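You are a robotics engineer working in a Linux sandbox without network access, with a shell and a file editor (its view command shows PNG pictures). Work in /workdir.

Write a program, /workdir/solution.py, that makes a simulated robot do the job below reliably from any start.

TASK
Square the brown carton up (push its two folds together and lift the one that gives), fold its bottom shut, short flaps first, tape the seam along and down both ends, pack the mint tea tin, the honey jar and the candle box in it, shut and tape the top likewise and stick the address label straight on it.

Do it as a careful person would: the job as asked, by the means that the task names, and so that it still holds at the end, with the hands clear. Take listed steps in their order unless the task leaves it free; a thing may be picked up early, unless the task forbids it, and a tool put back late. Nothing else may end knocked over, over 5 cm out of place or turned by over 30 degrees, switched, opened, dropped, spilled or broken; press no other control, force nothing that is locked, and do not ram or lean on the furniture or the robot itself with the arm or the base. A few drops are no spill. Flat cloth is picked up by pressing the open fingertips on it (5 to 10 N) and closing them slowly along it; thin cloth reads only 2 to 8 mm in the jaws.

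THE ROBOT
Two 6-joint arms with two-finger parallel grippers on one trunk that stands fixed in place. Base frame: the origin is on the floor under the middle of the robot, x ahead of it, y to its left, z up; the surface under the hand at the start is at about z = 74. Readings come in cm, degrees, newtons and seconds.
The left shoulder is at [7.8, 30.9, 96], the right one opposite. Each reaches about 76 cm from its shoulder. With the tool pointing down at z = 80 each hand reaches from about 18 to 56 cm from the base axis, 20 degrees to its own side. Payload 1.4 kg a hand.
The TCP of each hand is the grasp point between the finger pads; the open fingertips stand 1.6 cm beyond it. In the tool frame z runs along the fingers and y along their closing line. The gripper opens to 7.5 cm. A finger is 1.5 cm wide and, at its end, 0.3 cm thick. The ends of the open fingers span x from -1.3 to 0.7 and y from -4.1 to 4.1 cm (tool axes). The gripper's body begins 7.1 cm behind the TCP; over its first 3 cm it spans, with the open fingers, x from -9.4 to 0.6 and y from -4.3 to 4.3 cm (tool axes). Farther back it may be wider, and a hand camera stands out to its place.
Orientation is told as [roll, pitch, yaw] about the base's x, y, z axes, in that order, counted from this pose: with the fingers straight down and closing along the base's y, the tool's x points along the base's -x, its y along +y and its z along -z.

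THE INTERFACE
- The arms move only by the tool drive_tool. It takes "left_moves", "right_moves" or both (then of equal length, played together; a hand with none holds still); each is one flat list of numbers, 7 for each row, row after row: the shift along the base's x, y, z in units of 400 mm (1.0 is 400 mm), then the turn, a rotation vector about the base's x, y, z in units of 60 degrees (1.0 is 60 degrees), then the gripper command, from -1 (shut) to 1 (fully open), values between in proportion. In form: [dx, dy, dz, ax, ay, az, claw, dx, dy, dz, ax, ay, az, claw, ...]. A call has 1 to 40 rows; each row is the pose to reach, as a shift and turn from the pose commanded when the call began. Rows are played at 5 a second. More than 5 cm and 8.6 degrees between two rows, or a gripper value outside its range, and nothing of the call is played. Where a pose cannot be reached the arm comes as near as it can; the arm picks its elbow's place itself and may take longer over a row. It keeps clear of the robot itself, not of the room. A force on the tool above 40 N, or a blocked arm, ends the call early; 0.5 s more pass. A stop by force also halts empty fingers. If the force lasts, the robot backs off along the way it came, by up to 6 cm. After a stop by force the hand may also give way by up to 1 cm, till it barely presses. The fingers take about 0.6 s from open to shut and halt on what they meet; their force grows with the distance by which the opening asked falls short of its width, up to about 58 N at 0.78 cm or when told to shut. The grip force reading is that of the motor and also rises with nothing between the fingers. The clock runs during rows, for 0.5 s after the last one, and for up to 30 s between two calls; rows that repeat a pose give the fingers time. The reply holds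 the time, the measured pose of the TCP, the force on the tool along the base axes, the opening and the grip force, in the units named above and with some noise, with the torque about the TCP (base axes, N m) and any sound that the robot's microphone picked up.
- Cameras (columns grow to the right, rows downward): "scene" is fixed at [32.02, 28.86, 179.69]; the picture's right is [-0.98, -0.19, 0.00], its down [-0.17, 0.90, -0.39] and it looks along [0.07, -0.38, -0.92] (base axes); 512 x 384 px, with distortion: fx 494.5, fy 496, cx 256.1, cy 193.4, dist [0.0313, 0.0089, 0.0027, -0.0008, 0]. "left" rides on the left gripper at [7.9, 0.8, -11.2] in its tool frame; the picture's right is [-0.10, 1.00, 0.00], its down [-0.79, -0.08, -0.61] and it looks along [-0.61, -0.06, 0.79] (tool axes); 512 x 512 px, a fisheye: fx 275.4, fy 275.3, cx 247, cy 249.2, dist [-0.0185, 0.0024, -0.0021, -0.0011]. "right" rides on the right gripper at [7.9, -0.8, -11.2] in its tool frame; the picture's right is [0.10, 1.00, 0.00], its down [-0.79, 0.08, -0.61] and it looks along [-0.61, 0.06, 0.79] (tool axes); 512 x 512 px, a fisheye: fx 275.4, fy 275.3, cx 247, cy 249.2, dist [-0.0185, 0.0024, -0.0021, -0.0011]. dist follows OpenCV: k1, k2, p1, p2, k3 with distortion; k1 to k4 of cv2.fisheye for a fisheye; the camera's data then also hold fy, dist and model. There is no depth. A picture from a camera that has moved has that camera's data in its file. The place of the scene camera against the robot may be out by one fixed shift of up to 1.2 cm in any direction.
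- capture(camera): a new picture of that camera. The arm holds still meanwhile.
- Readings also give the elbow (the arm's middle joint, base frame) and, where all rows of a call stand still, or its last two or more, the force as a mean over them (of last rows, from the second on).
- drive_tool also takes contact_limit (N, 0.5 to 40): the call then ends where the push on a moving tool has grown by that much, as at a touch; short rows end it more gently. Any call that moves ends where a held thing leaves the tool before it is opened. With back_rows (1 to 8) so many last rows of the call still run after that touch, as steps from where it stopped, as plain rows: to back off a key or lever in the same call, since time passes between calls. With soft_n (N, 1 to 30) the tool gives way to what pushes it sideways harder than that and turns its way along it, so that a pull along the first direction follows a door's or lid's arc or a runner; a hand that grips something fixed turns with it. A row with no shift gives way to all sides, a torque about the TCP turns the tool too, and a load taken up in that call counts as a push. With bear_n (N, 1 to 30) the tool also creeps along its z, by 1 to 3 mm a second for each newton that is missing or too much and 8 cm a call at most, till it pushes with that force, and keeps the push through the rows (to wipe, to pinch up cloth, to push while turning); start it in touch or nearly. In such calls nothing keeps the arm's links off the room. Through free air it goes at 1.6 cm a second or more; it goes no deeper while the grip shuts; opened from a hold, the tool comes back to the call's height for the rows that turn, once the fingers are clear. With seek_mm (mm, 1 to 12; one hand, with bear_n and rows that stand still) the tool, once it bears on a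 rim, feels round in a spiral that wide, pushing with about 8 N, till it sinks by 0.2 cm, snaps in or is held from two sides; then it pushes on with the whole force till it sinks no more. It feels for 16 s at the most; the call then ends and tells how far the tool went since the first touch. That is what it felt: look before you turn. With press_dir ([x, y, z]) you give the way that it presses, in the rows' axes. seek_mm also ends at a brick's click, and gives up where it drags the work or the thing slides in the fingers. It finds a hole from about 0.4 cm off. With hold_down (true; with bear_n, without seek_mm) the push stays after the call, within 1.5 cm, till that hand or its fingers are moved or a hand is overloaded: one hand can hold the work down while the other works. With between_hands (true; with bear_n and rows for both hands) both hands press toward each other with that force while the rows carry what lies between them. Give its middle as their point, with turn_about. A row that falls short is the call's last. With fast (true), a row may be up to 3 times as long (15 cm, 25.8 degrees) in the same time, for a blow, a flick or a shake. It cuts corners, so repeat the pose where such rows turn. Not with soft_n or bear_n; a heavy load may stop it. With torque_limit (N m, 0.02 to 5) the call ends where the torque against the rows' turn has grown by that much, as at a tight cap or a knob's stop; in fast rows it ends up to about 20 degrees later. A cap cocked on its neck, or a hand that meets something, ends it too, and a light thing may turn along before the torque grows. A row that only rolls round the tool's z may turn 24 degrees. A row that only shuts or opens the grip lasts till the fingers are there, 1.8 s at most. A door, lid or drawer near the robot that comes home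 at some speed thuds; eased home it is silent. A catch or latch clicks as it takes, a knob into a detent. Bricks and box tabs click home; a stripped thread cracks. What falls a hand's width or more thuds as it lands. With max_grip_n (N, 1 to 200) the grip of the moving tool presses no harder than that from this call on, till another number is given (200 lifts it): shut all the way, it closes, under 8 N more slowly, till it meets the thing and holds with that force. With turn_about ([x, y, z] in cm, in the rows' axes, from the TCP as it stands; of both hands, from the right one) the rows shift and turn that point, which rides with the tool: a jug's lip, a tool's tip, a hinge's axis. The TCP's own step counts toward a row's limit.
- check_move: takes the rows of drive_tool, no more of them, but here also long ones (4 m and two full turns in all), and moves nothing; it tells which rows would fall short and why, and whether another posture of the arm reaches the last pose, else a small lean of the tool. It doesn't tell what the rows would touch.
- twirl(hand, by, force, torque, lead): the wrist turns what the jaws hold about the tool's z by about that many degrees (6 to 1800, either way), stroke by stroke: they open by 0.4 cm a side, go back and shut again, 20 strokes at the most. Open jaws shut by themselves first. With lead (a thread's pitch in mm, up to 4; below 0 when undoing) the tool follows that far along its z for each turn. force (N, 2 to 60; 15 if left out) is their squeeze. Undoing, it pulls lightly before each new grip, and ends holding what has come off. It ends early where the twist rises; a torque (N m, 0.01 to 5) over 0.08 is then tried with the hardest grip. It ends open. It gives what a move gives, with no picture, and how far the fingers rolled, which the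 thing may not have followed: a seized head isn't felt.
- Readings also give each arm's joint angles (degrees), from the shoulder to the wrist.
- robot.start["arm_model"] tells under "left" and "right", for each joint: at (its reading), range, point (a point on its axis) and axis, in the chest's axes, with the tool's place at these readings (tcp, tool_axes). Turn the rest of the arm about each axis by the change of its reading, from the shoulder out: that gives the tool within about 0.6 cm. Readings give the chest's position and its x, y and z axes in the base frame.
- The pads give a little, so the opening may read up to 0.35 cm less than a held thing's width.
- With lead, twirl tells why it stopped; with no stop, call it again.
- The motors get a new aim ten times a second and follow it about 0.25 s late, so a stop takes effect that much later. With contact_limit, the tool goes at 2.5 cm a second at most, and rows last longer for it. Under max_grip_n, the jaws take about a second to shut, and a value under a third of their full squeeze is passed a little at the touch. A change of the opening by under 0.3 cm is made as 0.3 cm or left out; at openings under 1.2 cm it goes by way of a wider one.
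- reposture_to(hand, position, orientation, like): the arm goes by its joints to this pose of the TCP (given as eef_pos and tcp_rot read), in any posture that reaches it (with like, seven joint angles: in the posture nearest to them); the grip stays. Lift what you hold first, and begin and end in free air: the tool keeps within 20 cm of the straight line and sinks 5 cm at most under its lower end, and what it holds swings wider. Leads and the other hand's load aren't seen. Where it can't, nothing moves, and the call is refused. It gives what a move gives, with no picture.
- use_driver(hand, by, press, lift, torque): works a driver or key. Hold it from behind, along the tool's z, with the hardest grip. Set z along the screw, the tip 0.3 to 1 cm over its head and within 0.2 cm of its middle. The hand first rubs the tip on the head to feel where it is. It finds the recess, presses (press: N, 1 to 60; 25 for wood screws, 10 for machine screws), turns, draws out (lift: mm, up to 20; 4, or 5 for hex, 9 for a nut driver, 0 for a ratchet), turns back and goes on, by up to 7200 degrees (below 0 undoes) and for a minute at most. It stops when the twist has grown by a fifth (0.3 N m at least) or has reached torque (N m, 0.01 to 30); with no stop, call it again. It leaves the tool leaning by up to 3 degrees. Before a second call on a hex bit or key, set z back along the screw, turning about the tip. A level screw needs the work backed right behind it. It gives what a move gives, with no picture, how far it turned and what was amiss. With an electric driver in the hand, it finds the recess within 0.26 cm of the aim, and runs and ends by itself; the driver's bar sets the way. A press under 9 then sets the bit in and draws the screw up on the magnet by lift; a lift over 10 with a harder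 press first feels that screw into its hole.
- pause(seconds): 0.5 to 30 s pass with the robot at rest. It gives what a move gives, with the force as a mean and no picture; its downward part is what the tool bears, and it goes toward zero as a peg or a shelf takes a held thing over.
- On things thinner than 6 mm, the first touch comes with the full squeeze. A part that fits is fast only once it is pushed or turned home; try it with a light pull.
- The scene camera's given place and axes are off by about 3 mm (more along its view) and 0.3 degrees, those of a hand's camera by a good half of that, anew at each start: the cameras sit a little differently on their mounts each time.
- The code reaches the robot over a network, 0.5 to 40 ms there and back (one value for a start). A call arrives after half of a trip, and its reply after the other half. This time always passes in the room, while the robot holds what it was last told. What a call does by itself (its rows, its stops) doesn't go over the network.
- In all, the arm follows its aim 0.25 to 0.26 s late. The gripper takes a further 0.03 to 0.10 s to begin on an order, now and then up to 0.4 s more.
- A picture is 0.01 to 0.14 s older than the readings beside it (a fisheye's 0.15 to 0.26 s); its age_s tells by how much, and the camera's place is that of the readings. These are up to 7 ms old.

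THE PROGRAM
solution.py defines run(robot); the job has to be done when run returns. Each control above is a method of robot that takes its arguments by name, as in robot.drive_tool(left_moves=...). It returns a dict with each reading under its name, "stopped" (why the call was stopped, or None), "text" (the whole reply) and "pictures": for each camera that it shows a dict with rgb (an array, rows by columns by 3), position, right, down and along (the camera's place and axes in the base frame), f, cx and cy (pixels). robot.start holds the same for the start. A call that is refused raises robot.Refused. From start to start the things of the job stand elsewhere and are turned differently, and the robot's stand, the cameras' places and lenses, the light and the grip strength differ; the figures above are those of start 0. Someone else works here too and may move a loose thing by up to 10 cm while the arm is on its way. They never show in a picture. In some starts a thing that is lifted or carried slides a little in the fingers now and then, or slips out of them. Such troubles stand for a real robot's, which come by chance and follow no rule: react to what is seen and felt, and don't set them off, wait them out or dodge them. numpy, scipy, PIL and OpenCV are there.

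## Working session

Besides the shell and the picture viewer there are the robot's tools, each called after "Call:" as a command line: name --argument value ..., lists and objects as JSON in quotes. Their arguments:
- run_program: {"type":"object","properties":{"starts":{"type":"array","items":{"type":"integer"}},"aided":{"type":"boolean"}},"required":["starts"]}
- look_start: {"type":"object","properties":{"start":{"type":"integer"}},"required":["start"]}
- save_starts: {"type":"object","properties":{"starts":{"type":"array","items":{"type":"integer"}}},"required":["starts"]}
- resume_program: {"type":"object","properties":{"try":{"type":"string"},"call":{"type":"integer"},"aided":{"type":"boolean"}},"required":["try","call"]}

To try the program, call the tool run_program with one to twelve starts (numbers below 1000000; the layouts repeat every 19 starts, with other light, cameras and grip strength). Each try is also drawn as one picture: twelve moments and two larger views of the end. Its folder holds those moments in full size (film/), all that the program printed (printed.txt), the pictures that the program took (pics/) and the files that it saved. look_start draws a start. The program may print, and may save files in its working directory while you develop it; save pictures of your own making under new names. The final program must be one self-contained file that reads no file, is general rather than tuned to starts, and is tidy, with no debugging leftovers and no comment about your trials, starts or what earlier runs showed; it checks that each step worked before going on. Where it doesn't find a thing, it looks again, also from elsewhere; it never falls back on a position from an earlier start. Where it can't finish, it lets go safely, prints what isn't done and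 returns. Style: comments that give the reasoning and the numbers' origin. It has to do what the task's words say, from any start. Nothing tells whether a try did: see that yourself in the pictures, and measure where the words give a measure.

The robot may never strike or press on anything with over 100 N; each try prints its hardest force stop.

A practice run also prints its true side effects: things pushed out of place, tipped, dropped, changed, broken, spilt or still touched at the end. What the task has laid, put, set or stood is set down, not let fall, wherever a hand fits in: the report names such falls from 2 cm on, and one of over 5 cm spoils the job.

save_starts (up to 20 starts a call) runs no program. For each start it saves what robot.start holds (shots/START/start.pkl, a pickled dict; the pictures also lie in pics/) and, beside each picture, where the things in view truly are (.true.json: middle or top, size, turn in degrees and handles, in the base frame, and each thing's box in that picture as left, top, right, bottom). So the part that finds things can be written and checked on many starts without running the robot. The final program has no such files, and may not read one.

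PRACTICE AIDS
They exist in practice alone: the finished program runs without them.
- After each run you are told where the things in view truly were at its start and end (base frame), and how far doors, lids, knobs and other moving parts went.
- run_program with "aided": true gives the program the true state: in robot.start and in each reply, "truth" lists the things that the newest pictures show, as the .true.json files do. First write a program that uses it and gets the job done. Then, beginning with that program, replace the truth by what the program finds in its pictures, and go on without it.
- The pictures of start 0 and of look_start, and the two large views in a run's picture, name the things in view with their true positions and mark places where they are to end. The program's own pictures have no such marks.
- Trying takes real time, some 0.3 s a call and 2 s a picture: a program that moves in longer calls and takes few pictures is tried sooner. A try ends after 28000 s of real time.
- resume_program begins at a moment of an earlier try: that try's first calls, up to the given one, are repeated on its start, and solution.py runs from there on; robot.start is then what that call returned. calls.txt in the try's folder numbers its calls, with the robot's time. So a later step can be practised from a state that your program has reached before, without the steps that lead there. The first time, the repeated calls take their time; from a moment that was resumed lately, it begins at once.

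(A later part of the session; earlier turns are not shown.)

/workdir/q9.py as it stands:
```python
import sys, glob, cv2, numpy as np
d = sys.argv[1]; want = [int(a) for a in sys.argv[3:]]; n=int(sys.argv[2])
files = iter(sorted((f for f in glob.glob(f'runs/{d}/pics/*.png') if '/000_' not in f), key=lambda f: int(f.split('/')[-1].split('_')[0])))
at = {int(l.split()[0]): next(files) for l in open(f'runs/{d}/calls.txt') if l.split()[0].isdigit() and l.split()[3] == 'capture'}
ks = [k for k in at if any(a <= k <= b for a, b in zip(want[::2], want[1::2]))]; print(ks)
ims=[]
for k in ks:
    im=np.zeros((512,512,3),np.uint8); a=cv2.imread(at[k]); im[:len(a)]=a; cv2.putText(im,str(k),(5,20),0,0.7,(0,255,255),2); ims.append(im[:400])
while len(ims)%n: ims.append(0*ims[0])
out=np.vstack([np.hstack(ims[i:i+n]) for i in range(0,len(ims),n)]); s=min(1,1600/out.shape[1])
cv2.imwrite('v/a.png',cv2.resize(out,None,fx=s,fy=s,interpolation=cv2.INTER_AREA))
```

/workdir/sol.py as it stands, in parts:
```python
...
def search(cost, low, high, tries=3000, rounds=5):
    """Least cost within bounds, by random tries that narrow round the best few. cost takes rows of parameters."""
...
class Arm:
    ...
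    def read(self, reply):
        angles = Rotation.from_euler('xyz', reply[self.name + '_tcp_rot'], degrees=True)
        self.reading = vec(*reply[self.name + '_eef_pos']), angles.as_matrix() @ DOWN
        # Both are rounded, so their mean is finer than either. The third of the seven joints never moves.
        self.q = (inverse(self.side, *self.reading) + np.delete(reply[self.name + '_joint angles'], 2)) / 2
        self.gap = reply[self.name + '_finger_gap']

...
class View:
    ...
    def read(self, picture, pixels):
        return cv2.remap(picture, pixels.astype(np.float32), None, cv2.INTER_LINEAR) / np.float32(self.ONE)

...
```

View /workdir/v/b.png

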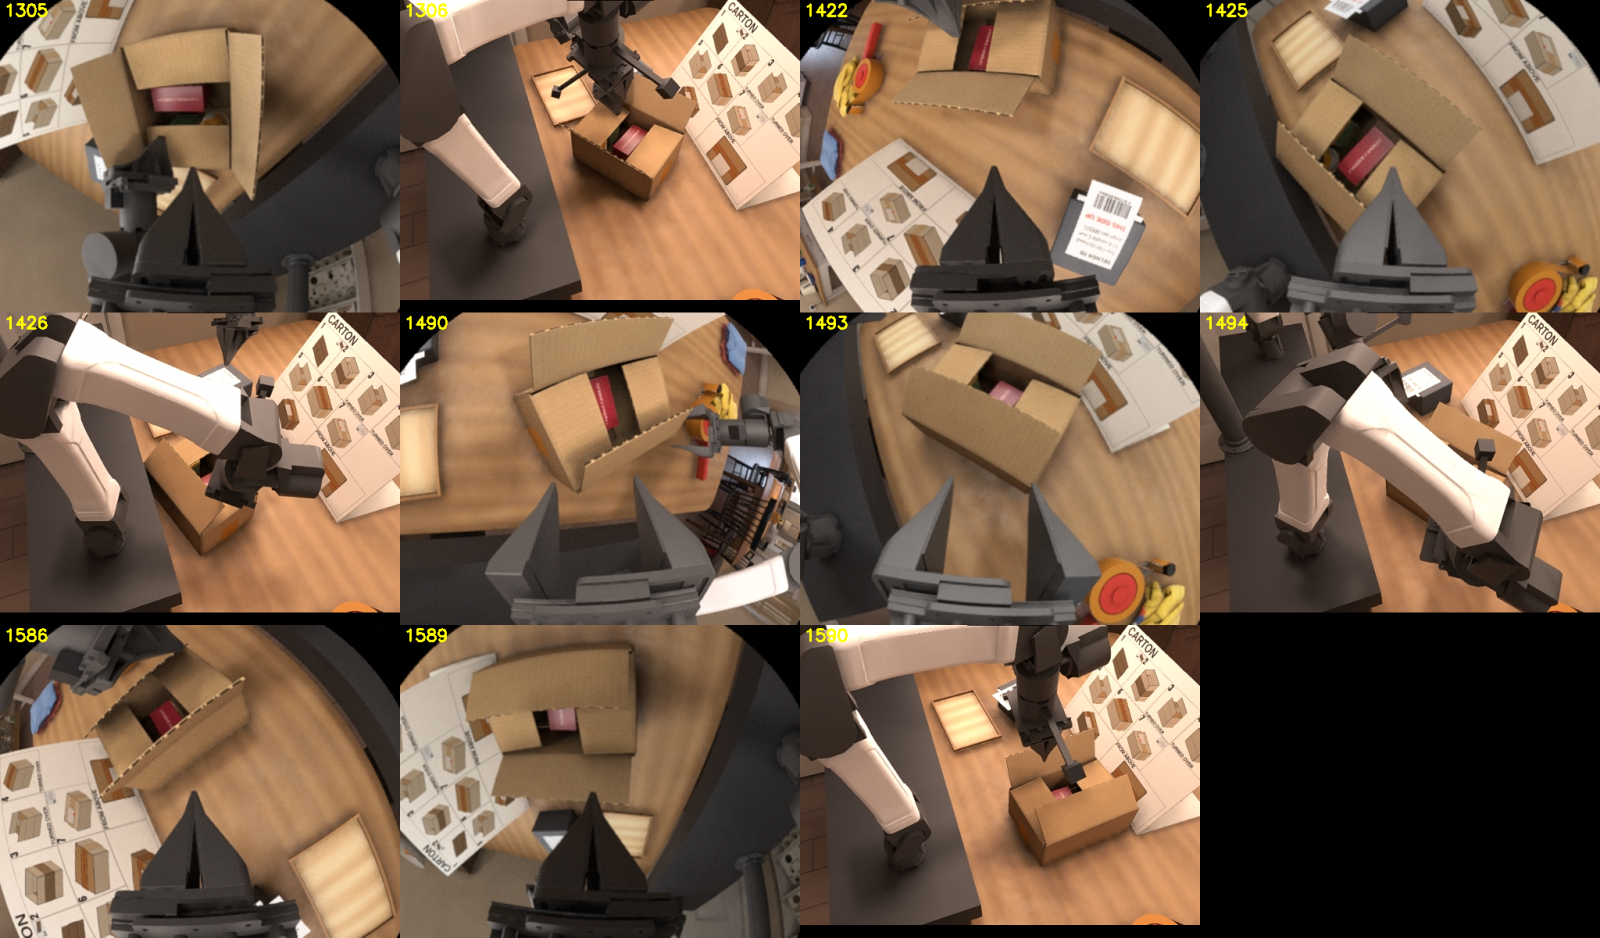

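View /workdir/v/a.png

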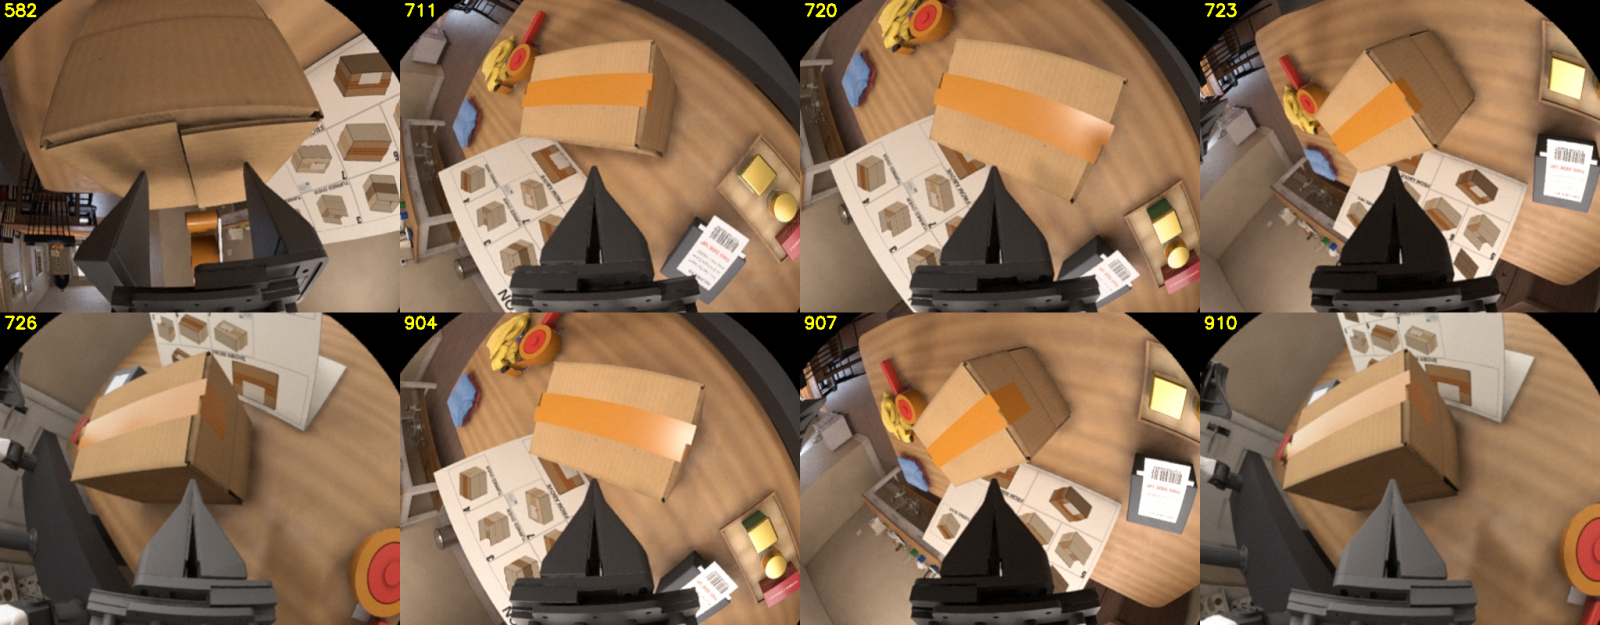

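```bash
cd /workdir && cat > /tmp/q.py <<'E'
import glob,re
rows=[]
for f in sorted(glob.glob('runs/1[1-4]*_start*/out.txt')):
    s=open(f).read()
    if 'MARK candles' not in s: continue
    part=s.split('MARK candles')[1].split('MARK top')[0]
    L=[re.search(r'moved (\S+ \S+ \S+)',l)[1] if 'LOOK carton' in l else '!!'+l[10:45] for l in part.splitlines() if 'LOOK carton' in l or 'RETRY' in l]
    n=int(f.split('start')[1].split('/')[0]); rows.append((n%19,f[5:-8],' | '.join(L[1:])))
for r in sorted(rows): print(*r)
E
python3 /tmp/q.py | cut -c1-170; ls runs/149_start4030/film; grep -E "^(1207|1306|1360|1422|1494|1586|1669|1761) " runs/149_start4030/calls.txt
```

```text
0 113_start38 0.4 -0.1 0.8
0 130_start1007 0.5 -0.2 -1.3 | -0.1 -0.1 0.4
0 133_start3002 !! the right hand is held up ['fold_t | 2.7 -1.8 1.3 | 0.1 -0.0 -0.2 | -0.2 0.1 0.2 | 0.2 0.2 -0.0 | 0.0 0.0 0.5 | 1.0 0.5 5.6
0 141_start3040 0.1 0.2 -0.6 | 0.1 -0.5 0.2
1 117_start58 -0.0 -0.3 -2.5 | 1.1 0.9 7.0
1 130_start1008 2.4 -1.9 2.8 | 1.1 0.3 8.1
1 133_start3003 0.0 0.0 -1.0 | 1.0 0.5 6.3
2 117_start40 0.1 0.2 -0.1 | 1.3 0.8 7.7
2 130_start1009 0.1 -0.0 -0.6 | -0.1 -0.1 -0.0
2 133_start3004 1.0 -0.9 -2.3 | 0.2 0.0 -1.3
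2 141_start3042 -0.1 0.2 -0.8 | 0.2 0.0 1.4
3 117_start41 0.3 -0.6 -1.6 | !! right hand would fall short: row 1 | 0.0 -0.0 0.0 | 0.0 -0.1 -0.5 | -0.2 -0.1 0.7 | 1.1 0.7 4.5
3 131_start1998 0.5 -0.4 -1.4 | !! right hand would fall short: row 1 | -0.0 -0.2 0.5 | 0.0 -0.1 -0.1 | 0.0 0.2 -0.1 | 0.0 -0.4 0.3
3 138_start3024 0.2 0.2 0.2 | -0.1 -0.3 0.6
4 117_start42 0.4 -0.9 -2.7 | 0.1 -0.3 -0.6
4 131_start1999 1.5 -2.5 -0.6 | 0.1 -0.0 -0.2 | -0.2 0.0 -0.2
4 136_start3025 -0.1 0.1 -0.3 | 0.4 0.0 1.6
5 111_start24 0.3 -0.0 -0.9
5 126_start1012 0.7 -0.7 -2.9 | -0.1 -0.2 0.2
5 131_start2000 0.0 -0.0 0.1 | -0.2 -0.0 0.2 | 0.1 -0.2 -1.0 | 1.0 0.9 7.9
5 138_start3026 0.2 -0.0 0.5 | 0.7 0.9 6.4
6 117_start44 0.5 -0.6 -2.2 | 0.6 0.3 4.3
6 131_start2001 0.0 -0.7 -0.7 | 0.2 -0.0 0.1
6 136_start3027 0.0 -0.1 -0.7 | 0.0 0.1 0.9
7 113_start45 -0.1 0.1 0.2
7 117_start64 1.0 -0.3 -2.3 | 0.1 -0.2 0.1
7 126_start1014 0.3 -0.2 -0.9 | 0.9 0.5 4.4
7 131_start2002 !! left hand would fall short: row 2  | 0.9 -0.3 -0.9 | 0.1 -0.1 -0.8 | -0.1 -0.0 -0.2 | 0.2 -0.2 0.3
7 138_start3028 -0.1 -0.1 -1.1 | 0.7 0.8 5.0
8 111_start27 0.1 -0.2 -0.6
8 130_start1015 -0.1 0.6 -0.3 | 0.1 -0.1 -0.1
8 136_start3029 -0.1 -0.2 -1.1 | 0.2 -0.1 -0.3
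8 141_start3048 -0.0 -0.1 -0.4 | 0.1 0.1 0.2
9 113_start47 !! left hand would fall short: row 3  | 0.2 -0.2 2.8 | 0.3 0.2 0.3 | -0.4 -0.0 -0.2
9 126_start1016 0.4 0.2 0.2 | 0.2 0.1 1.4
9 131_start2004 0.1 -0.1 0.0 | -0.2 -0.3 1.6 | 0.5 -0.1 -1.5 | -0.1 0.2 0.5
9 138_start3030 0.1 -0.3 -0.2 | -0.2 -0.4 1.8 | 0.2 0.2 -1.3 | 0.0 -0.2 0.6
10 111_start29 1.2 0.4 6.5
10 126_start1017 0.2 0.1 -0.8 | 0.6 0.2 3.9
10 133_start3012 0.2 -0.4 -1.1 | 0.3 0.1 -1.0
11 111_start30 4.3 -1.8 9.1 | -0.0 -0.1 -1.4 | -0.0 0.2 1.7
11 130_start1018 2.2 -2.5 -0.5 | 0.1 -0.1 0.4 | 0.2 0.0 0.4
11 136_start3032 0.0 -0.1 -0.2 | -0.1 0.0 -0.2
12 111_start31 0.1 -0.2 0.0
12 126_start1019 0.1 -1.0 -1.2 | 3.7 4.7 28.2 | !! the long flaps do not stay as they | 0.2 0.0 0.1 | -0.1 0.1 -0.8 | 0.2 -0.1 -0.5 | -0.1 0.4 1.2 | !! stopped in row 1 (
12 130_start1019 0.1 -0.1 0.3 | 0.0 -0.0 -1.1
12 136_start3033 -0.0 -0.2 -0.4 | 0.1 -0.0 -0.3
12 141_start3052 -0.1 -0.0 -0.2 | 0.3 -0.1 -0.2
13 117_start51 0.4 -0.1 -1.3 | 0.0 -0.2 0.4
13 131_start2008 0.9 -0.9 -2.5 | -0.1 -0.6 0.4
13 138_start3034 -0.2 0.1 -1.1 | 0.1 -0.0 0.4
14 117_start52 0.5 -0.7 -3.4 | 0.1 0.0 -0.3
14 131_start2009 !! the right hand is held up ['fold_t | 1.3 -2.1 -3.2 | -0.0 -0.1 -0.2 | !! the right hand is held up ['fold_t | 0.0 0.1 0.2 | -0.0 -0.1 -0.4 | !! the ri
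14 132_start2009 -0.1 -0.0 -0.6 | 0.3 0.4 3.3
14 133_start3016 0.4 -0.5 -1.2 | 0.5 -0.1 1.3
15 126_start1003 0.0 0.3 -2.4 | 0.2 -0.4 0.3
15 133_start3017 -0.2 -0.0 -0.3 | -0.0 -0.0 1.0 | 0.9 -0.2 -1.5 | !! left hand would fall short: row 3  | 0.1 -0.3 1.1 | -0.1 0.1 -0.9 | 0.1 0.1 0.4 | 0.0 -0.1 0.9
16 126_start1004 0.1 -0.1 -0.3 | 0.2 -0.2 -0.3
16 133_start3018 0.5 -0.7 -1.5 | 0.2 -0.0 0.0
16 141_start3056 0.1 -0.2 0.7 | -0.4 -0.0 1.0 | 0.1 0.1 -0.4 | -0.0 0.1 0.7
17 130_start1005 0.3 -0.2 -0.6 | 0.1 -0.3 0.1
17 138_start3038 0.3 0.1 -0.1 | -0.1 -0.2 0.4
18 130_start1006 0.3 -0.6 -1.9 | 0.0 0.2 -0.9
18 136_start3020 -0.0 -0.3 0.2 | 0.3 0.1 0.2
18 136_start3039 -0.1 0.1 -0.9 | 0.7 0.4 9.1
18 138_start3020 -0.4 -0.2 -0.6 | 0.2 -0.0 -0.4
18 141_start3058 -0.2 -0.2 -1.8 | 0.3 -0.1 1.0
18 141_start3077 -0.2 -0.4 -2.0 | 0.3 0.1 0.5
00_0s.png
01_219s.png
02_602s.png
03_940s.png
04_1159s.png
05_1379s.png
06_1569s.png
07_1722s.png
08_1793s.png
09_1924s.png
10_1988s.png
11_2043s.png
1207 1225.2 s capture
1306 1309.5 s capture
1360 1351.9 s drive_tool
1422 1398.0 s capture
1494 1472.3 s capture
1586 1558.7 s capture
1669 1637.0 s capture
1761 1718.2 s capture
```

```bash
cd /workdir && cat > /tmp/q.py <<'E'
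import sys,re
for d in sys.argv[1:]:
    s=open(f'runs/{d}/out.txt').read().split('MARK candles')[1]
    L=s.splitlines(); idx=[i for i,l in enumerate(L) if 'LOOK carton' in l]
    print(d)
    for k,l in enumerate(L[idx[1]+1:idx[2]]):
        if l.startswith('['):
            if k%2: continue
            e=re.findall(r'([lr]) \S+ \S+ \S+ e (\S+ \S+ \S+)',l); t=l.split('|')[-1]
            print(l.split()[0],*[a+' '+b+' |' for a,b in e],re.sub(r' [lrfB]b=\S+| th=\S+| t\d+$','',t))
        else: print(l[:100])
E
python3 /tmp/q.py 126_start1019 136_start3039
```

```text
126_start1019
  FLAPS right 93 (0.68) | true rb=95 lt=105 ft=-32 rt=92 Bt=-35 th=88 43.7 -9.1 79.0 y-57 t90
  tips right cost 4 [[0.35, 0.68, -0.64], [0.35, 0.68, -0.64]]
[1055] r -0.2 -0.0 -0.2 |  lt=105 Bt=-35 ft=-32 rt=92 43.7 -9.1 79.0 y-57
[1059] r 0.2 0.1 0.2 |  lt=105 Bt=-35 ft=-32 rt=92 43.7 -9.1 79.0 y-57
[1063] r -0.4 -0.0 -0.2 | l -0.1 -0.2 -0.3 |  lt=105 Bt=-35 ft=-32 rt=92 43.7 -9.1 79.0 y-57
[1067] r 0.1 -0.1 0.0 | l -0.1 -0.2 -0.3 |  Bt=-35 lt=105 ft=-32 rt=92 43.7 -9.1 79.0 y-57
[1071] r -0.0 0.0 0.0 | l -0.2 -0.3 -0.4 |  Bt=-25 lt=105 ft=-32 rt=92 43.7 -9.1 79.0 y-57
[1075] r -0.0 -0.0 -0.1 | l -0.9 -0.9 -0.4 |  Bt=-12 lt=105 ft=-32 rt=92 43.7 -9.1 79.0 y-57
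[1079] r 0.1 0.0 -0.1 | l -1.6 -1.4 -0.4 |  Bt=3 lt=105 ft=-32 rt=92 43.7 -9.1 79.0 y-57
[1083] r 0.7 0.0 0.6 | l -2.1 -1.7 -0.4 |  lt=105 Bt=20 ft=-32 rt=92 43.7 -9.1 79.0 y-57
[1087] r -0.5 -0.2 -0.5 | l -2.0 -1.7 -0.4 |  Bt=28 lt=105 ft=-32 rt=92 43.7 -9.1 79.0 y-57
[1091] r -0.4 -0.3 -0.5 | l -1.9 -1.5 -0.5 |  Bt=25 lt=106 ft=-32 rt=92 44.3 -7.0 79.0 y-48
[1095] r -0.8 -0.5 -1.0 | l -1.5 -1.1 -0.6 |  Bt=18 lt=106 ft=-32 rt=92 44.4 -5.2 79.0 y-41
[1099] r -0.8 -0.4 -0.9 | l -1.2 -0.7 -0.7 |  lt=106 Bt=17 ft=-32 rt=92 44.6 -3.6 79.0 y-34
[1103] r -0.2 -0.4 -0.5 | l -0.7 -0.2 -0.8 |  lt=106 Bt=9 ft=-32 rt=92 44.6 -2.3 79.0 y-29
[1107] r -0.6 -0.2 -0.9 |  lt=106 Bt=4 ft=-32 rt=92 44.6 -1.9 79.0 y-28
  tips left cost 3 [[-0.05, -0.76, -0.64], [-0.05, -0.64, -0.77]]
[1113] l -0.2 0.1 0.3 |  ft=-34 Bt=4 lt=63 rt=92 44.6 -1.8 79.0 y-28
[1117] l -0.2 0.0 0.2 |  ft=-34 Bt=4 lt=63 rt=92 44.7 -1.8 79.0 y-28
[1121] l 0.7 -0.5 2.1 | r -0.6 -0.0 -0.8 |  Bt=4 ft=-18 lt=63 rt=92 45.7 -2.6 79.0 y-33
[1125] l 0.7 -1.2 1.6 | r -0.6 -0.0 -0.8 |  Bt=4 ft=-3 lt=63 rt=92 45.7 -2.6 79.0 y-33
[1129] l 1.3 -0.6 1.0 | r -0.6 0.1 -0.8 |  Bt=4 lt=63 rt=92 45.7 -2.5 79.0 y-33
[1133] l -0.6 -0.1 0.2 | r -0.7 0.3 -0.8 |  Bt=4 lt=63 rt=92 44.8 -1.8 79.0 y-30
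[1137] l -0.8 0.2 0.0 | r -0.7 0.3 -0.8 |  Bt=4 lt=63 rt=92 44.8 -1.7 79.0 y-30
[1141] l -0.5 0.4 -0.2 | r -0.7 0.3 -0.8 |  Bt=4 lt=63 rt=92 44.8 -1.7 79.0 y-30
[1145] l -0.4 -0.1 -0.3 | r -0.7 0.3 -0.8 |  Bt=4 lt=63 rt=92 44.8 -1.7 79.0 y-30
[1149] l 0.6 0.5 0.2 | r -0.7 0.3 -0.8 |  Bt=4 lt=63 rt=92 44.8 -1.7 79.0 y-30
[1153] l 1.2 -0.4 0.6 | r -0.7 0.3 -0.8 |  Bt=4 lt=63 rt=92 44.8 -1.7 79.0 y-30
[1157] l 1.3 -0.2 1.3 | r -0.8 0.3 -0.9 |  Bt=4 lt=63 rt=92 44.8 -1.7 79.0 y-30
[1161] l 1.4 -0.2 2.1 | r -0.8 0.3 -0.9 |  Bt=4 lt=63 rt=92 44.8 -1.7 79.0 y-30
[1166] r 0.3 0.0 0.2 |  lt=63 Bt=4 ft=-8 rt=92 44.9 -1.7 79.0 y-30
[1170] l 0.1 0.1 -0.2 |  Bt=4 ft=-8 lt=63 rt=92 44.9 -1.7 79.0 y-30
136_start3039
  FLAPS right 92 (0.72) | true rb=92 lt=105 ft=-34 rt=96 Bt=-30 th=89 44.3 -17.7 79.0 y-59 t90
  tips right cost 4 [[0.28, 0.2, -0.94], [0.46, 0.2, -0.87]]
[1685] r -0.1 0.0 -0.2 |  lt=105 ft=-34 Bt=-30 rt=96 44.3 -17.7 79.0 y-59
[1689] r -0.2 0.1 -0.1 | l -0.2 0.3 -0.5 |  lt=105 Bt=-30 ft=-34 rt=96 44.3 -17.7 79.0 y-59
[1693] r -0.1 0.0 -0.0 | l -0.2 0.3 -0.5 |  lt=105 Bt=-30 ft=-34 rt=96 44.3 -17.7 79.0 y-59
[1697] r 0.1 0.1 0.1 | l -0.4 0.1 -0.5 |  lt=105 Bt=-23 ft=-34 rt=96 44.3 -17.7 79.0 y-59
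[1701] r -0.0 -0.1 -0.1 | l -0.6 -0.1 -0.5 |  lt=105 Bt=-15 ft=-34 rt=96 44.3 -17.7 79.0 y-59
[1705] r 0.2 -0.0 0.0 | l -1.3 -0.7 -0.5 |  lt=105 ft=-34 rt=96 44.3 -17.7 79.0 y-59
[1709] r 0.2 -0.1 0.1 | l -1.8 -1.1 -0.5 |  lt=105 Bt=11 ft=-34 rt=96 44.3 -17.7 79.0 y-59
[1713] r -0.5 0.1 -0.3 | l -1.8 -1.1 -0.5 |  lt=105 Bt=20 ft=-34 rt=96 44.3 -17.7 79.0 y-59
[1717] r -1.1 -0.0 -0.8 | l -1.8 -1.0 -0.5 |  Bt=30 lt=105 ft=-34 rt=96 44.3 -17.7 79.0 y-59
[1721] r -0.9 0.1 -0.6 | l -1.7 -0.9 -0.5 |  Bt=46 lt=105 ft=-34 rt=96 44.3 -17.6 79.0 y-59
[1725] r 0.1 0.1 0.2 | l -1.2 -0.5 -0.6 |  Bt=52 lt=105 ft=-34 rt=96 44.9 -16.2 79.0 y-52
[1729] r 0.4 0.3 0.4 | l -1.0 -0.4 -0.6 |  Bt=69 lt=105 ft=-34 rt=96 44.9 -16.2 79.0 y-52
[1733] r 0.3 0.2 -0.0 |  Bt=76 lt=105 ft=-34 rt=96 44.9 -16.2 79.0 y-52
  tips left cost 4 [[-0.1, -0.86, -0.5], [-0.05, -0.5, -0.87]]
[1739] l 0.3 -0.2 0.0 |  Bt=78 lt=89 ft=-34 rt=96 44.9 -16.2 79.0 y-52
[1743] l 0.0 -0.0 -0.1 |  Bt=78 lt=89 ft=-34 rt=96 44.9 -16.2 79.0 y-52
[1747] l 0.1 0.1 -0.2 | r 0.3 0.0 -0.2 |  Bt=79 ft=-34 lt=89 rt=96 44.9 -16.2 79.0 y-52
[1751] l 0.3 0.2 -0.2 | r 0.3 0.1 -0.2 |  Bt=79 ft=-26 lt=89 rt=96 44.9 -16.2 79.0 y-52
[1755] l 0.1 -0.1 0.3 | r 0.2 0.0 -0.4 |  Bt=84 ft=-10 lt=89 rt=96 44.8 -16.3 79.3 y-52
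[1759] l -0.7 -0.1 -0.1 | r 0.3 0.0 -0.5 |  Bt=83 ft=10 lt=89 rt=96 44.8 -16.3 79.0 y-52
[1763] l -0.4 -0.3 0.1 | r 0.3 -0.0 -0.4 |  Bt=83 ft=21 lt=89 rt=96 44.8 -16.3 79.0 y-52
[1767] l 0.3 0.3 -0.3 | r 0.3 0.0 -0.4 |  Bt=83 ft=27 lt=89 rt=96 44.8 -16.3 79.0 y-52
[1771] l 0.6 0.4 -0.3 | r 0.3 0.0 -0.4 |  Bt=84 ft=37 lt=89 rt=96 44.8 -16.3 79.0 y-52
[1775] l 0.3 0.2 -0.1 | r 0.1 -0.4 -0.7 |  Bt=88 ft=47 lt=90 rt=96 44.3 -16.4 79.0 y-50
[1779] l 0.4 0.1 -0.0 | r 0.1 -0.4 -0.8 |  Bt=89 ft=60 lt=90 rt=96 44.3 -16.4 79.0 y-50
[1783] l 0.1 -0.3 0.3 | r 0.1 -0.4 -0.8 |  Bt=89 lt=90 ft=72 rt=96 44.3 -16.4 79.0 y-50
[1787] l 0.1 -0.3 0.1 | r 0.1 -0.4 -0.8 |  Bt=89 lt=90 ft=86 rt=96 44.3 -16.4 79.0 y-50
[1792] r 0.3 0.0 0.0 |  ft=50 lt=88 Bt=53 rt=96 44.3 -16.4 79.0 y-50
[1796] l 0.2 0.1 -0.2 |  Bt=53 lt=88 ft=50 rt=96 44.3 -16.4 79.0 y-50
```

View /workdir/runs/149_start4030/film/05_1379s.png

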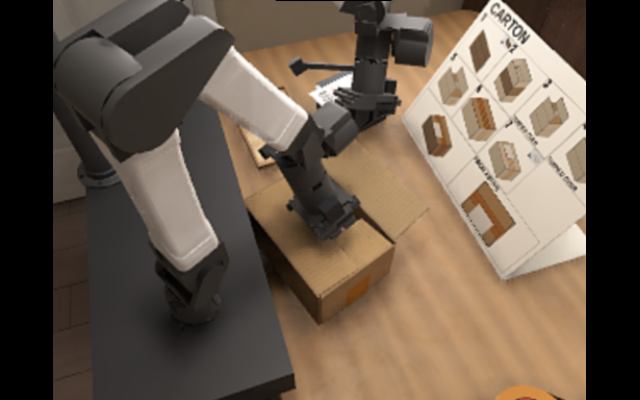

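```bash
cd /workdir && python3 q9.py 149_start4026 5 280 284 364 368 423 427 577 581 698 702; cat > /tmp/q.py <<'E'
import glob,re
rows=[]
for f in sorted(glob.glob('runs/1[3-4]*_start*/out.txt')):
    s=open(f).read()
    if 'MARK square' not in s or 'MARK bottom' not in s: continue
    part=s.split('MARK square')[1].split('MARK bottom')[0]
    L=[re.search(r'moved (\S+ \S+ \S+)',l)[1] if 'LOOK carton' in l else '!!'+l[10:45] for l in part.splitlines() if 'LOOK carton' in l or 'RETRY' in l]
    F=[l.split()[2] for l in part.splitlines() if 'FLAPS' in l]
    n=int(f.split('start')[1].split('/')[0]); rows.append((n%19,f[5:-8],' | '.join(L),'/'.join(F)))
for r in sorted(rows): print(*r)
E
python3 /tmp/q.py | cut -c1-170
```

```text
[280, 283, 284, 364, 367, 368, 423, 426, 427, 577, 580, 581, 698, 701, 702]
0 130_start1007 -0.1 -0.2 -0.7 | 0.2 -0.0 1.4 | 0.7 0.0 1.0 92/94/51/51
0 133_start3002 -0.2 -0.0 -0.0 | -0.1 0.2 1.5 | 0.7 0.0 1.5 92/94/52/51
0 141_start3040 -0.4 -0.2 0.7 | 0.0 0.1 0.2 | 1.0 0.5 2.1 90/96/52/51
1 130_start1008 0.1 0.2 1.1 | 0.0 0.3 0.5 | 0.7 0.1 0.1 93/92/54/51
1 133_start3003 -0.3 0.3 1.2 | 0.2 0.2 0.4 | 0.5 0.1 0.2 94/94/54/51
1 141_start3041 -0.2 -0.1 0.5 | 0.1 -0.1 1.0 | 0.8 0.6 0.4 96/94/52/52
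2 130_start1009 -0.2 -0.1 -0.4 | 0.1 0.1 1.0 | 0.4 0.1 0.4 92/94/54/52
2 133_start3004 -0.4 -0.1 -0.4 | 0.1 0.1 0.1 | 0.3 0.1 -0.8 92/94/54/51
2 141_start3042 0.0 0.2 1.5 | -0.0 0.2 -0.6 | !! the left hand is held up ['fold_bo | 0.6 0.1 0.7 | -0.0 0.0 0.1 93/94/56/33/92/94/56/52
3 131_start1998 0.2 0.3 2.3 | -0.1 0.3 0.8 | 0.6 0.3 0.7 92/93/52/51
3 138_start3024 -0.0 -0.0 0.6 | -0.1 -0.1 0.5 | 0.5 0.5 -0.1 92/94/54/51
4 131_start1999 -0.2 0.1 -1.5 | 0.1 0.0 1.0 | 1.0 0.7 0.7 93/98/54/52
4 136_start3025 0.2 0.2 -0.3 | -0.1 0.1 0.3 | !! the left hand is held up ['fold_bo | 2.3 1.6 0.7 | -0.0 0.0 2.2 | -0.1 0.3 -0.1 | 2.7 1.8 -4.4 93/94/54/14/93/98/52/51
5 131_start2000 -0.1 0.2 -0.1 | -0.4 -0.6 2.2 | 0.7 0.5 1.2 94/94/54/52
5 138_start3026 -0.3 0.5 -0.3 | 0.2 0.0 0.3 | 4.8 2.7 -7.9 99/98/52/51
6 131_start2001 0.2 0.4 0.9 | -0.1 -0.0 1.1 | 1.5 0.2 2.3 93/94/54/51
6 136_start3027 -0.3 -0.0 -0.4 | 0.4 0.2 -0.3 | 0.8 -0.1 1.0 94/96/54/51
7 131_start2002 -0.2 0.1 -0.5 | 0.2 0.5 0.3 | 0.3 0.3 -0.5 92/94/54/52
7 138_start3028 0.1 0.2 0.4 | 0.2 0.4 0.6 | 0.5 0.3 1.2 92/96/54/51
8 130_start1015 0.0 0.7 0.1 | 0.1 -0.0 -0.2 | 0.6 0.3 -0.3 102/100/54/52
8 136_start3029 0.0 0.1 0.5 | 0.0 0.1 0.5 | 0.6 0.3 -0.3 94/94/54/52
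8 141_start3048 0.0 0.3 0.6 | 0.1 -0.1 0.5 | 0.6 0.2 0.1 94/96/52/51
8 146_start4017 0.2 0.1 2.0 | -0.0 -0.0 -0.6 | 0.7 0.3 0.0 104/102/52/51
9 131_start2004 -0.2 0.4 3.7 | 0.3 -0.1 -0.2 | 0.5 0.5 0.2 94/93/52/51
9 138_start3030 -0.6 0.0 -2.0 | 0.0 0.1 0.7 | 0.6 0.2 0.3 93/94/52/52
10 133_start3012 -0.2 0.3 0.5 | 0.4 0.2 0.5 | 1.9 2.2 -5.0 93/96/54/50
11 130_start1018 0.6 0.2 -0.6 | 0.1 0.0 -0.2 | 0.6 0.1 0.5 94/98/54/51
11 136_start3032 -0.1 0.6 -0.7 | 0.1 0.3 0.9 | 0.7 -0.2 0.5 93/94/54/51
11 146_start4020 0.1 -0.2 -1.0 | 0.1 -0.0 0.2 | 0.9 0.3 0.3 94/96/52/52
12 130_start1019 -0.0 0.0 -0.1 | 0.4 0.4 0.1 | 0.4 0.3 1.0 94/98/54/52
12 136_start3033 -0.3 0.2 -0.1 | 0.1 0.2 0.2 | 0.4 0.1 1.0 94/98/54/52
12 141_start3052 -0.3 0.4 -1.3 | 0.1 0.2 -0.3 | 0.9 0.2 1.7 105/105/56/52
13 131_start2008 0.0 -0.2 1.1 | -0.4 -0.3 4.0 | 0.7 -0.3 -0.7 94/94/52/51
13 138_start3034 -0.4 0.1 -0.6 | 0.1 0.2 0.3 | 0.9 0.4 1.4 92/96/54/51
14 131_start2009 -0.1 -0.0 -0.3 | 0.1 0.2 0.8 | 0.6 0.2 -0.6 92/94/54/51
14 133_start3016 0.1 -0.0 0.5 | -0.0 0.2 0.6 | 0.6 0.1 -0.2 92/98/52/51
15 133_start3017 -0.2 0.1 -1.5 | 0.0 0.2 0.5 | 0.3 0.7 0.7 88/92/54/51
16 133_start3018 -0.1 0.3 0.9 | 0.2 0.3 0.6 | 0.9 0.2 1.9 98/96/52/52
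16 141_start3056 -0.3 0.2 -1.0 | 0.5 0.1 -0.2 | 0.7 0.4 0.4 94/100/54/52
17 130_start1005 -0.2 0.0 -1.2 | 0.2 0.3 0.5 | !! the left hand is held up ['fold_bo | 2.0 0.8 2.1 | -0.0 0.2 0.5 87/88/52/21/88/86/52/51
17 138_start3038 -0.3 0.3 -1.0 | 0.4 0.5 1.3 | 3.0 2.1 -3.6 93/96/54/51
18 130_start1006 -0.9 0.3 -0.7 | 0.5 0.2 -0.7 | 0.8 0.3 1.8 93/93/52/52
18 136_start3020 -0.7 -0.0 -0.5 | 0.4 0.3 -1.0 | 0.6 -0.0 2.1 92/93/54/54
18 136_start3039 -0.2 0.0 0.0 | 0.3 0.0 -0.9 | -0.1 0.1 1.5 92/93/57/54
18 138_start3020 -0.5 0.1 1.3 | 0.5 0.2 0.1 | 0.7 -0.2 0.2 100/98/56/54
18 138_start3058 0.1 -0.0 -2.9 | 0.2 0.0 0.6 | 0.3 0.0 -0.1 98/96/56/54
18 141_start3058 -0.5 -0.3 0.2 | 0.5 0.3 0.2 | 0.9 0.1 -0.5 92/94/54/52
18 141_start3077 -0.2 -0.2 -2.4 | -0.0 -0.1 0.5 | !! stopped in row 8 (left hand): the  | -0.1 0.7 7.0 | -0.1 0.1 0.3 | -0.1 0.3 0.5 | 0.3 -0.1 0.5 100/102/52/-30/94/96/5
```

View /workdir/v/a.png

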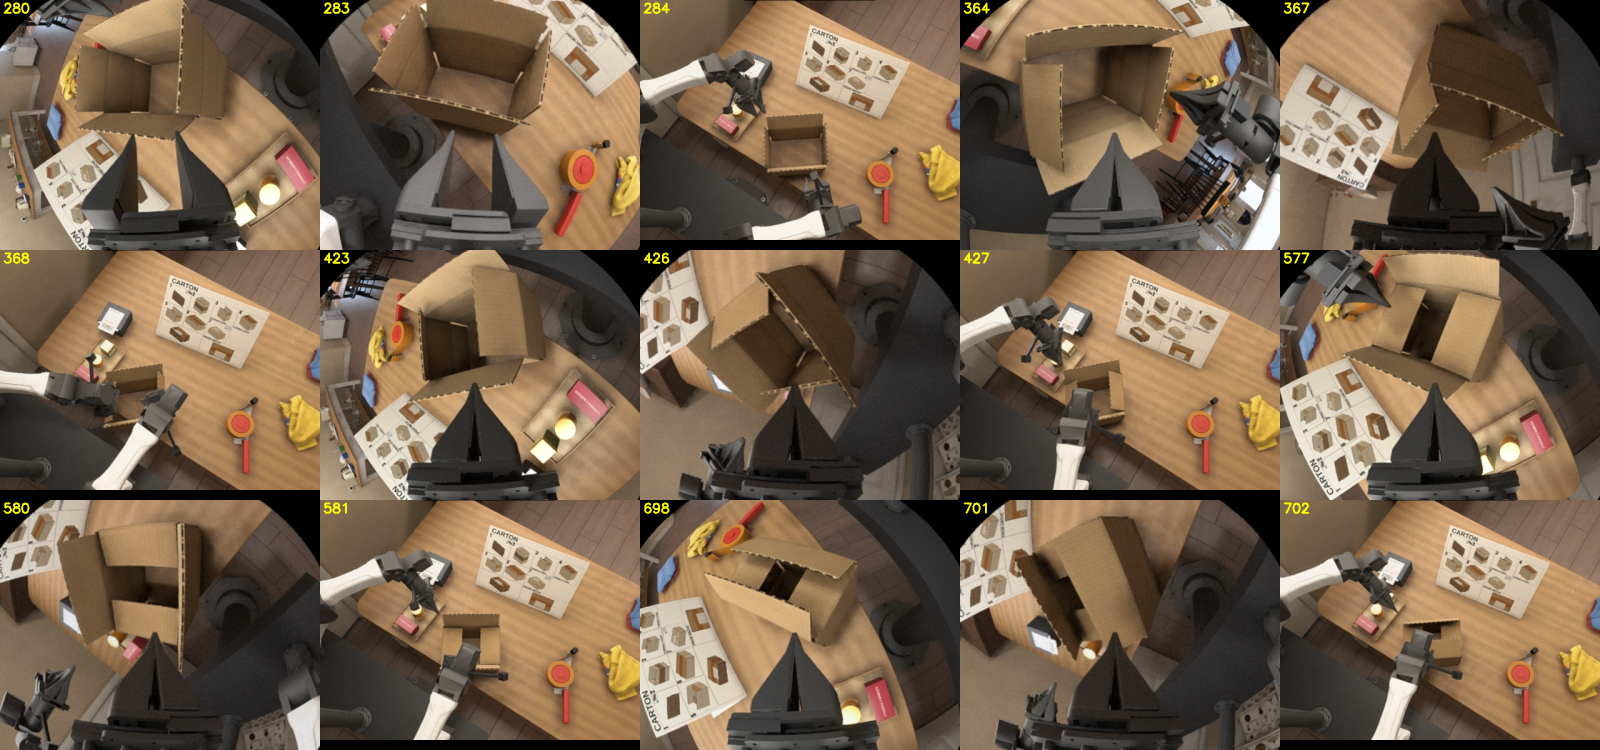

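```bash
cd /workdir && cmp solution.py final_149.py && echo same && wc -l solution.py p/*.py && ls runs | tail -20
```

```text
same
  2890 solution.py
   226 p/a_base.py
   306 p/b_robot.py
   322 p/c_plan.py
    87 p/d_calib.py
   190 p/e_things.py
   172 p/f_see.py
   170 p/g_bench.py
   158 p/h_gun.py
   417 p/i_square.py
   161 p/j_flaps.py
   263 p/k_tape.py
   192 p/l_pack.py
    91 p/m_label.py
   132 p/n_run.py
   110 p/z_dev.py
  5887 total
145_start4019
145_start4020
145_start4021
145_start4022
145_start4023
145_start4024
145_start4035
146_start4017
146_start4020
147_start4019
148_start4017
149_start4025
149_start4026
149_start4027
149_start4028
149_start4029
149_start4030
149_start4031
149_start4032
149_start4033
```

```bash
cd /workdir && cat p/j_flaps.py
```

```text
# ---------------------------------------------------------------- the flaps

# The force near a flap's edge after 0, 15, 30 and 45 degrees of bend. A long crease that is new is stiff until it breaks.
SHORT_CREASE, LONG_CREASE, NEW_CREASE = (0, 3.5, 3.5, 3.5), (0, 1.7, 3.3, 5), (0, 5.5, 3.5, 3.5)
HOLD = 12              # pressed down this hard, the carton stays put under those forces: the table's friction is 0.4
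FIRM_HOLD = 16         # on a flap that slopes, the fingertip needs more so as not to slide


def rest_angle(held):
    """Where a flap comes to rest after it has been held at this angle for some seconds, as measured."""
    return 0.62 * held - 3.5 * np.sign(held)


def push_flaps(bench, jobs, holding=None, avoid=None):
    """Pushes flaps round their hinges with the fingertips, which stay there. Returns their ways back.

    jobs: {arm: (flap, angle, offset along its hinge)}. holding: the force with which the other hand presses the carton down,
    or 0 if it grips it. avoid: {arm: more boxes to keep clear of at the end}.
    """
    rig, carton = bench.rig, bench.carton
    way = {arm: np.sign(to - getattr(carton, name)) for arm, (name, to, _) in jobs.items()}
    spans = {arm: abs(to - getattr(carton, name)) + 18 for arm, (name, to, _) in jobs.items()}
    span, pressing = max(spans.values()), [arm for arm, (_, to, _) in jobs.items() if abs(to - 90) < 20]

    def angle(arm, share):
        """Both fingers go round at the same rate, so that their forces on the carton cancel."""
        return jobs[arm][1] - way[arm] * max(spans[arm] - span * share, 0)

    def moved(arm, share):
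        return max(0, (angle(arm, share) - getattr(carton, jobs[arm][0])) * way[arm])

    def state(share):
        return replace(carton, **{name: getattr(carton, name) + moved(arm, share) * way[arm] for arm, (name, _, _) in jobs.items()})

    def point(arm, share):
        name, _, offset = jobs[arm]
        hinge, out, fold = carton.flap(name, angle(arm, share))
        # A flap that leans toward the finger is met by its edge. Outward, the finger leaps ahead when the crease breaks.
        radius = FLAP - np.interp(angle(arm, share) * way[arm], (-55, -20, 5, 40), (0.4, 1.7, 1.7, 1.7 if way[arm] > 0 else 2.7))
        return hinge + out * radius - fold * 0.4 * way[arm] + unit(carton.wall(name)[1]) * offset

    def force(arm, share):
        name = jobs[arm][0]
        crease = SHORT_CREASE if name in SHORT else NEW_CREASE if carton.under and abs(getattr(carton, name)) < 6 else LONG_CREASE
        push = carton.flap(name, angle(arm, share))[2] * way[arm] * np.interp(moved(arm, share), (0, 15, 30, 45), crease)
        # A hand that has laid its flap level holds the carton down while the other goes on.
        return push - Z * np.interp(span * share - spans[arm], (0, 15), (0, 8)) * (arm in pressing)

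    def space_at(arm, share):
        return bench.space('carton').plus(work=state(share).boxes() + [PLATFORM_BERTH, *(avoid or {}).get(arm, [])] * (share == 1))

    keys = np.linspace(0, 1, 2 + int(span / 40)).tolist()
    poses = plan_tips(rig, {arm: lambda share, arm=arm: point(arm, share) for arm in jobs}, keys, space_at, pressing=pressing)
    starts = {arm: backed(poses[arm](0), 2.5) for arm in jobs}
    bring(rig, {arm: start if arm.solve(*start)[1] > 1 else poses[arm](0) for arm, start in starts.items()}, bench.space(), 0)
    for arm in jobs:
        rig.settle(arm)
    # A finger that falls behind slides toward the hinge and shoves the carton away, so they go in short steps.
    shares = np.linspace(0, 1, int(span / 2.2))
    paths = {arm: [(*poses[arm](share), force(arm, share)) for share in shares] for arm in jobs}
    if holding is not None:
        paths[rig.other(arm)] = [(*rig.other(arm).goal, -force(arm, share) * (1, 1, 0) - holding * Z) for share in shares]
    rig.follow(paths, steer=list(jobs if holding else paths))
    bench.note(state(1))
    ways_back = {}
    for arm, (name, to, _) in jobs.items():
        free = np.interp(rest_angle(to) * way[arm] - 15, (angle(arm, 0) * way[arm], to * way[arm]), (0, 1))
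        ways_back[arm] = [poses[arm](share) for share in np.linspace(1, free, 8)]
    return ways_back


def let_flaps_go(bench, ways_back, names):
    """Waits until the creases have set, and takes the fingers back as the flaps spring after them."""
    bench.rig.robot.pause(seconds=8)
    for arm in ways_back:
        arm.trim = np.zeros(6)
    bench.rig.follow(ways_back)
    bench.note(replace(bench.carton, **{name: rest_angle(getattr(bench.carton, name)) for name in names}))
    for arm in ways_back:
        back_off(bench.rig, arm, bench.space(), 3)


def inspect(bench, names, *arms):
    """Looks at the carton and measures the angles of these flaps."""
    carton = bench.look(bench.carton, *arms, aim=True, skew=3)
    for name in names:
        angle, score = flap_angle(bench.views, carton, name, -75, 125)
        print(f'  FLAPS {name} {angle:.0f} ({score:.2f}) | true', flaps_text())  # DEV
        if score > 0.22 and (name in LONG or min(carton.near, carton.far) < 25):
            carton = replace(carton, **{name: angle})
    return bench.note(carton)


def find_carton_again(bench):
    """A push that went wrong may have spun the carton round, and sheared it if it is still limp."""
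    carton = bench.carton
    if carton.limp:
        bench.doubts = [replace(carton, yaw=carton.yaw + turn, skew=skew) for turn, skew in grid((-45, 0, 45), (52, 72))]
    inspect(bench, LONG + SHORT, *bench.rig.arms)


def bend_until(bench, names, angle, done):
    """Bends opposite flaps until done(angles) says that they stand right. Both at once, so that the light carton stays put."""
    arms = bench.rig.arms if names == SHORT else bench.rig.arms[::-1]
    for tries_left in (3, 2, 1, 0):
        if done(vec(*[getattr(bench.carton, name) for name in names])).all():
            return
        if not tries_left:
            raise Trouble(f'the {" and ".join(names)} flaps do not stay as they are bent')
        let_flaps_go(bench, push_flaps(bench, {arm: (name, angle, 0) for arm, name in zip(arms, names)}), names)
        inspect(bench, names, *arms)


def fold_short_top_flaps(bench):
    """The goods keep the left flap from being bent far enough to stay, so the left hand holds it. Returns a function that lets go."""
    rig, left, right = bench.rig, bench.left, bench.right
    covering = [replace(bench.carton, near=angle).boxes()[6] for angle in (50, 70, 90)]
    back = push_flaps(bench, {left: ('left', 100, 4.5), right: ('right', 156, 2)}, avoid={left: covering})
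    rig.move(left, (*left.goal, -FIRM_HOLD * Z))
    let_flaps_go(bench, {right: back[right]}, ['right'])
    if inspect(bench, ['right'], right).right < 87:
        let_flaps_go(bench, push_flaps(bench, {right: ('right', 162, 2)}, FIRM_HOLD), ['right'])
        if inspect(bench, ['right'], right).right < 85:
            raise Trouble('the right flap does not stay down')

    def let_go():
        left.trim = np.zeros(6)
        rig.move(left, backed(left.goal, 5))
        bench.note(replace(bench.carton, left=90))

    return let_go


def fold_shut(bench, fold_short_flaps):
    """Folds all four flaps. The long ones spring back halfway, and are pressed down as they are taped.

    fold_short_flaps(bench) leaves the left hand holding the carton, and returns a function that lets go.
    """
    rig, carton = bench.rig, bench.carton
    if min(carton.near, carton.far) > 35:
        return
    # Each is pushed close to the hand that holds the carton, or it swings round that hand.
    offset = -0.5 if carton.under else 2
    first, second = jobs = [(bench.right, ('near', 89, offset)), (bench.left, ('far', 89, offset - 4))]
    let_go = holding = None
    if max(carton.near, carton.far) < 25:
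        if min(carton.left, carton.right) < 87:
            bend_until(bench, LONG, -35, lambda angles: angles < -3)
        let_go, holding = fold_short_flaps(bench), FIRM_HOLD if carton.under else 0
    elif carton.far > carton.near:
        second, first = jobs
    # The hand that has shut one long flap holds the carton down by it while the other is shut.
    back = push_flaps(bench, dict([first]), holding)
    rig.move(first[0], (*first[0].goal, -HOLD * Z))
    if let_go:
        let_go()
    back.update(push_flaps(bench, dict([second]), HOLD))
    let_flaps_go(bench, back, LONG)
    carton = inspect(bench, LONG, *rig.arms)
    if min(carton.near, carton.far) <= 35:
        raise Trouble('the long flaps do not stay as they are bent')
```

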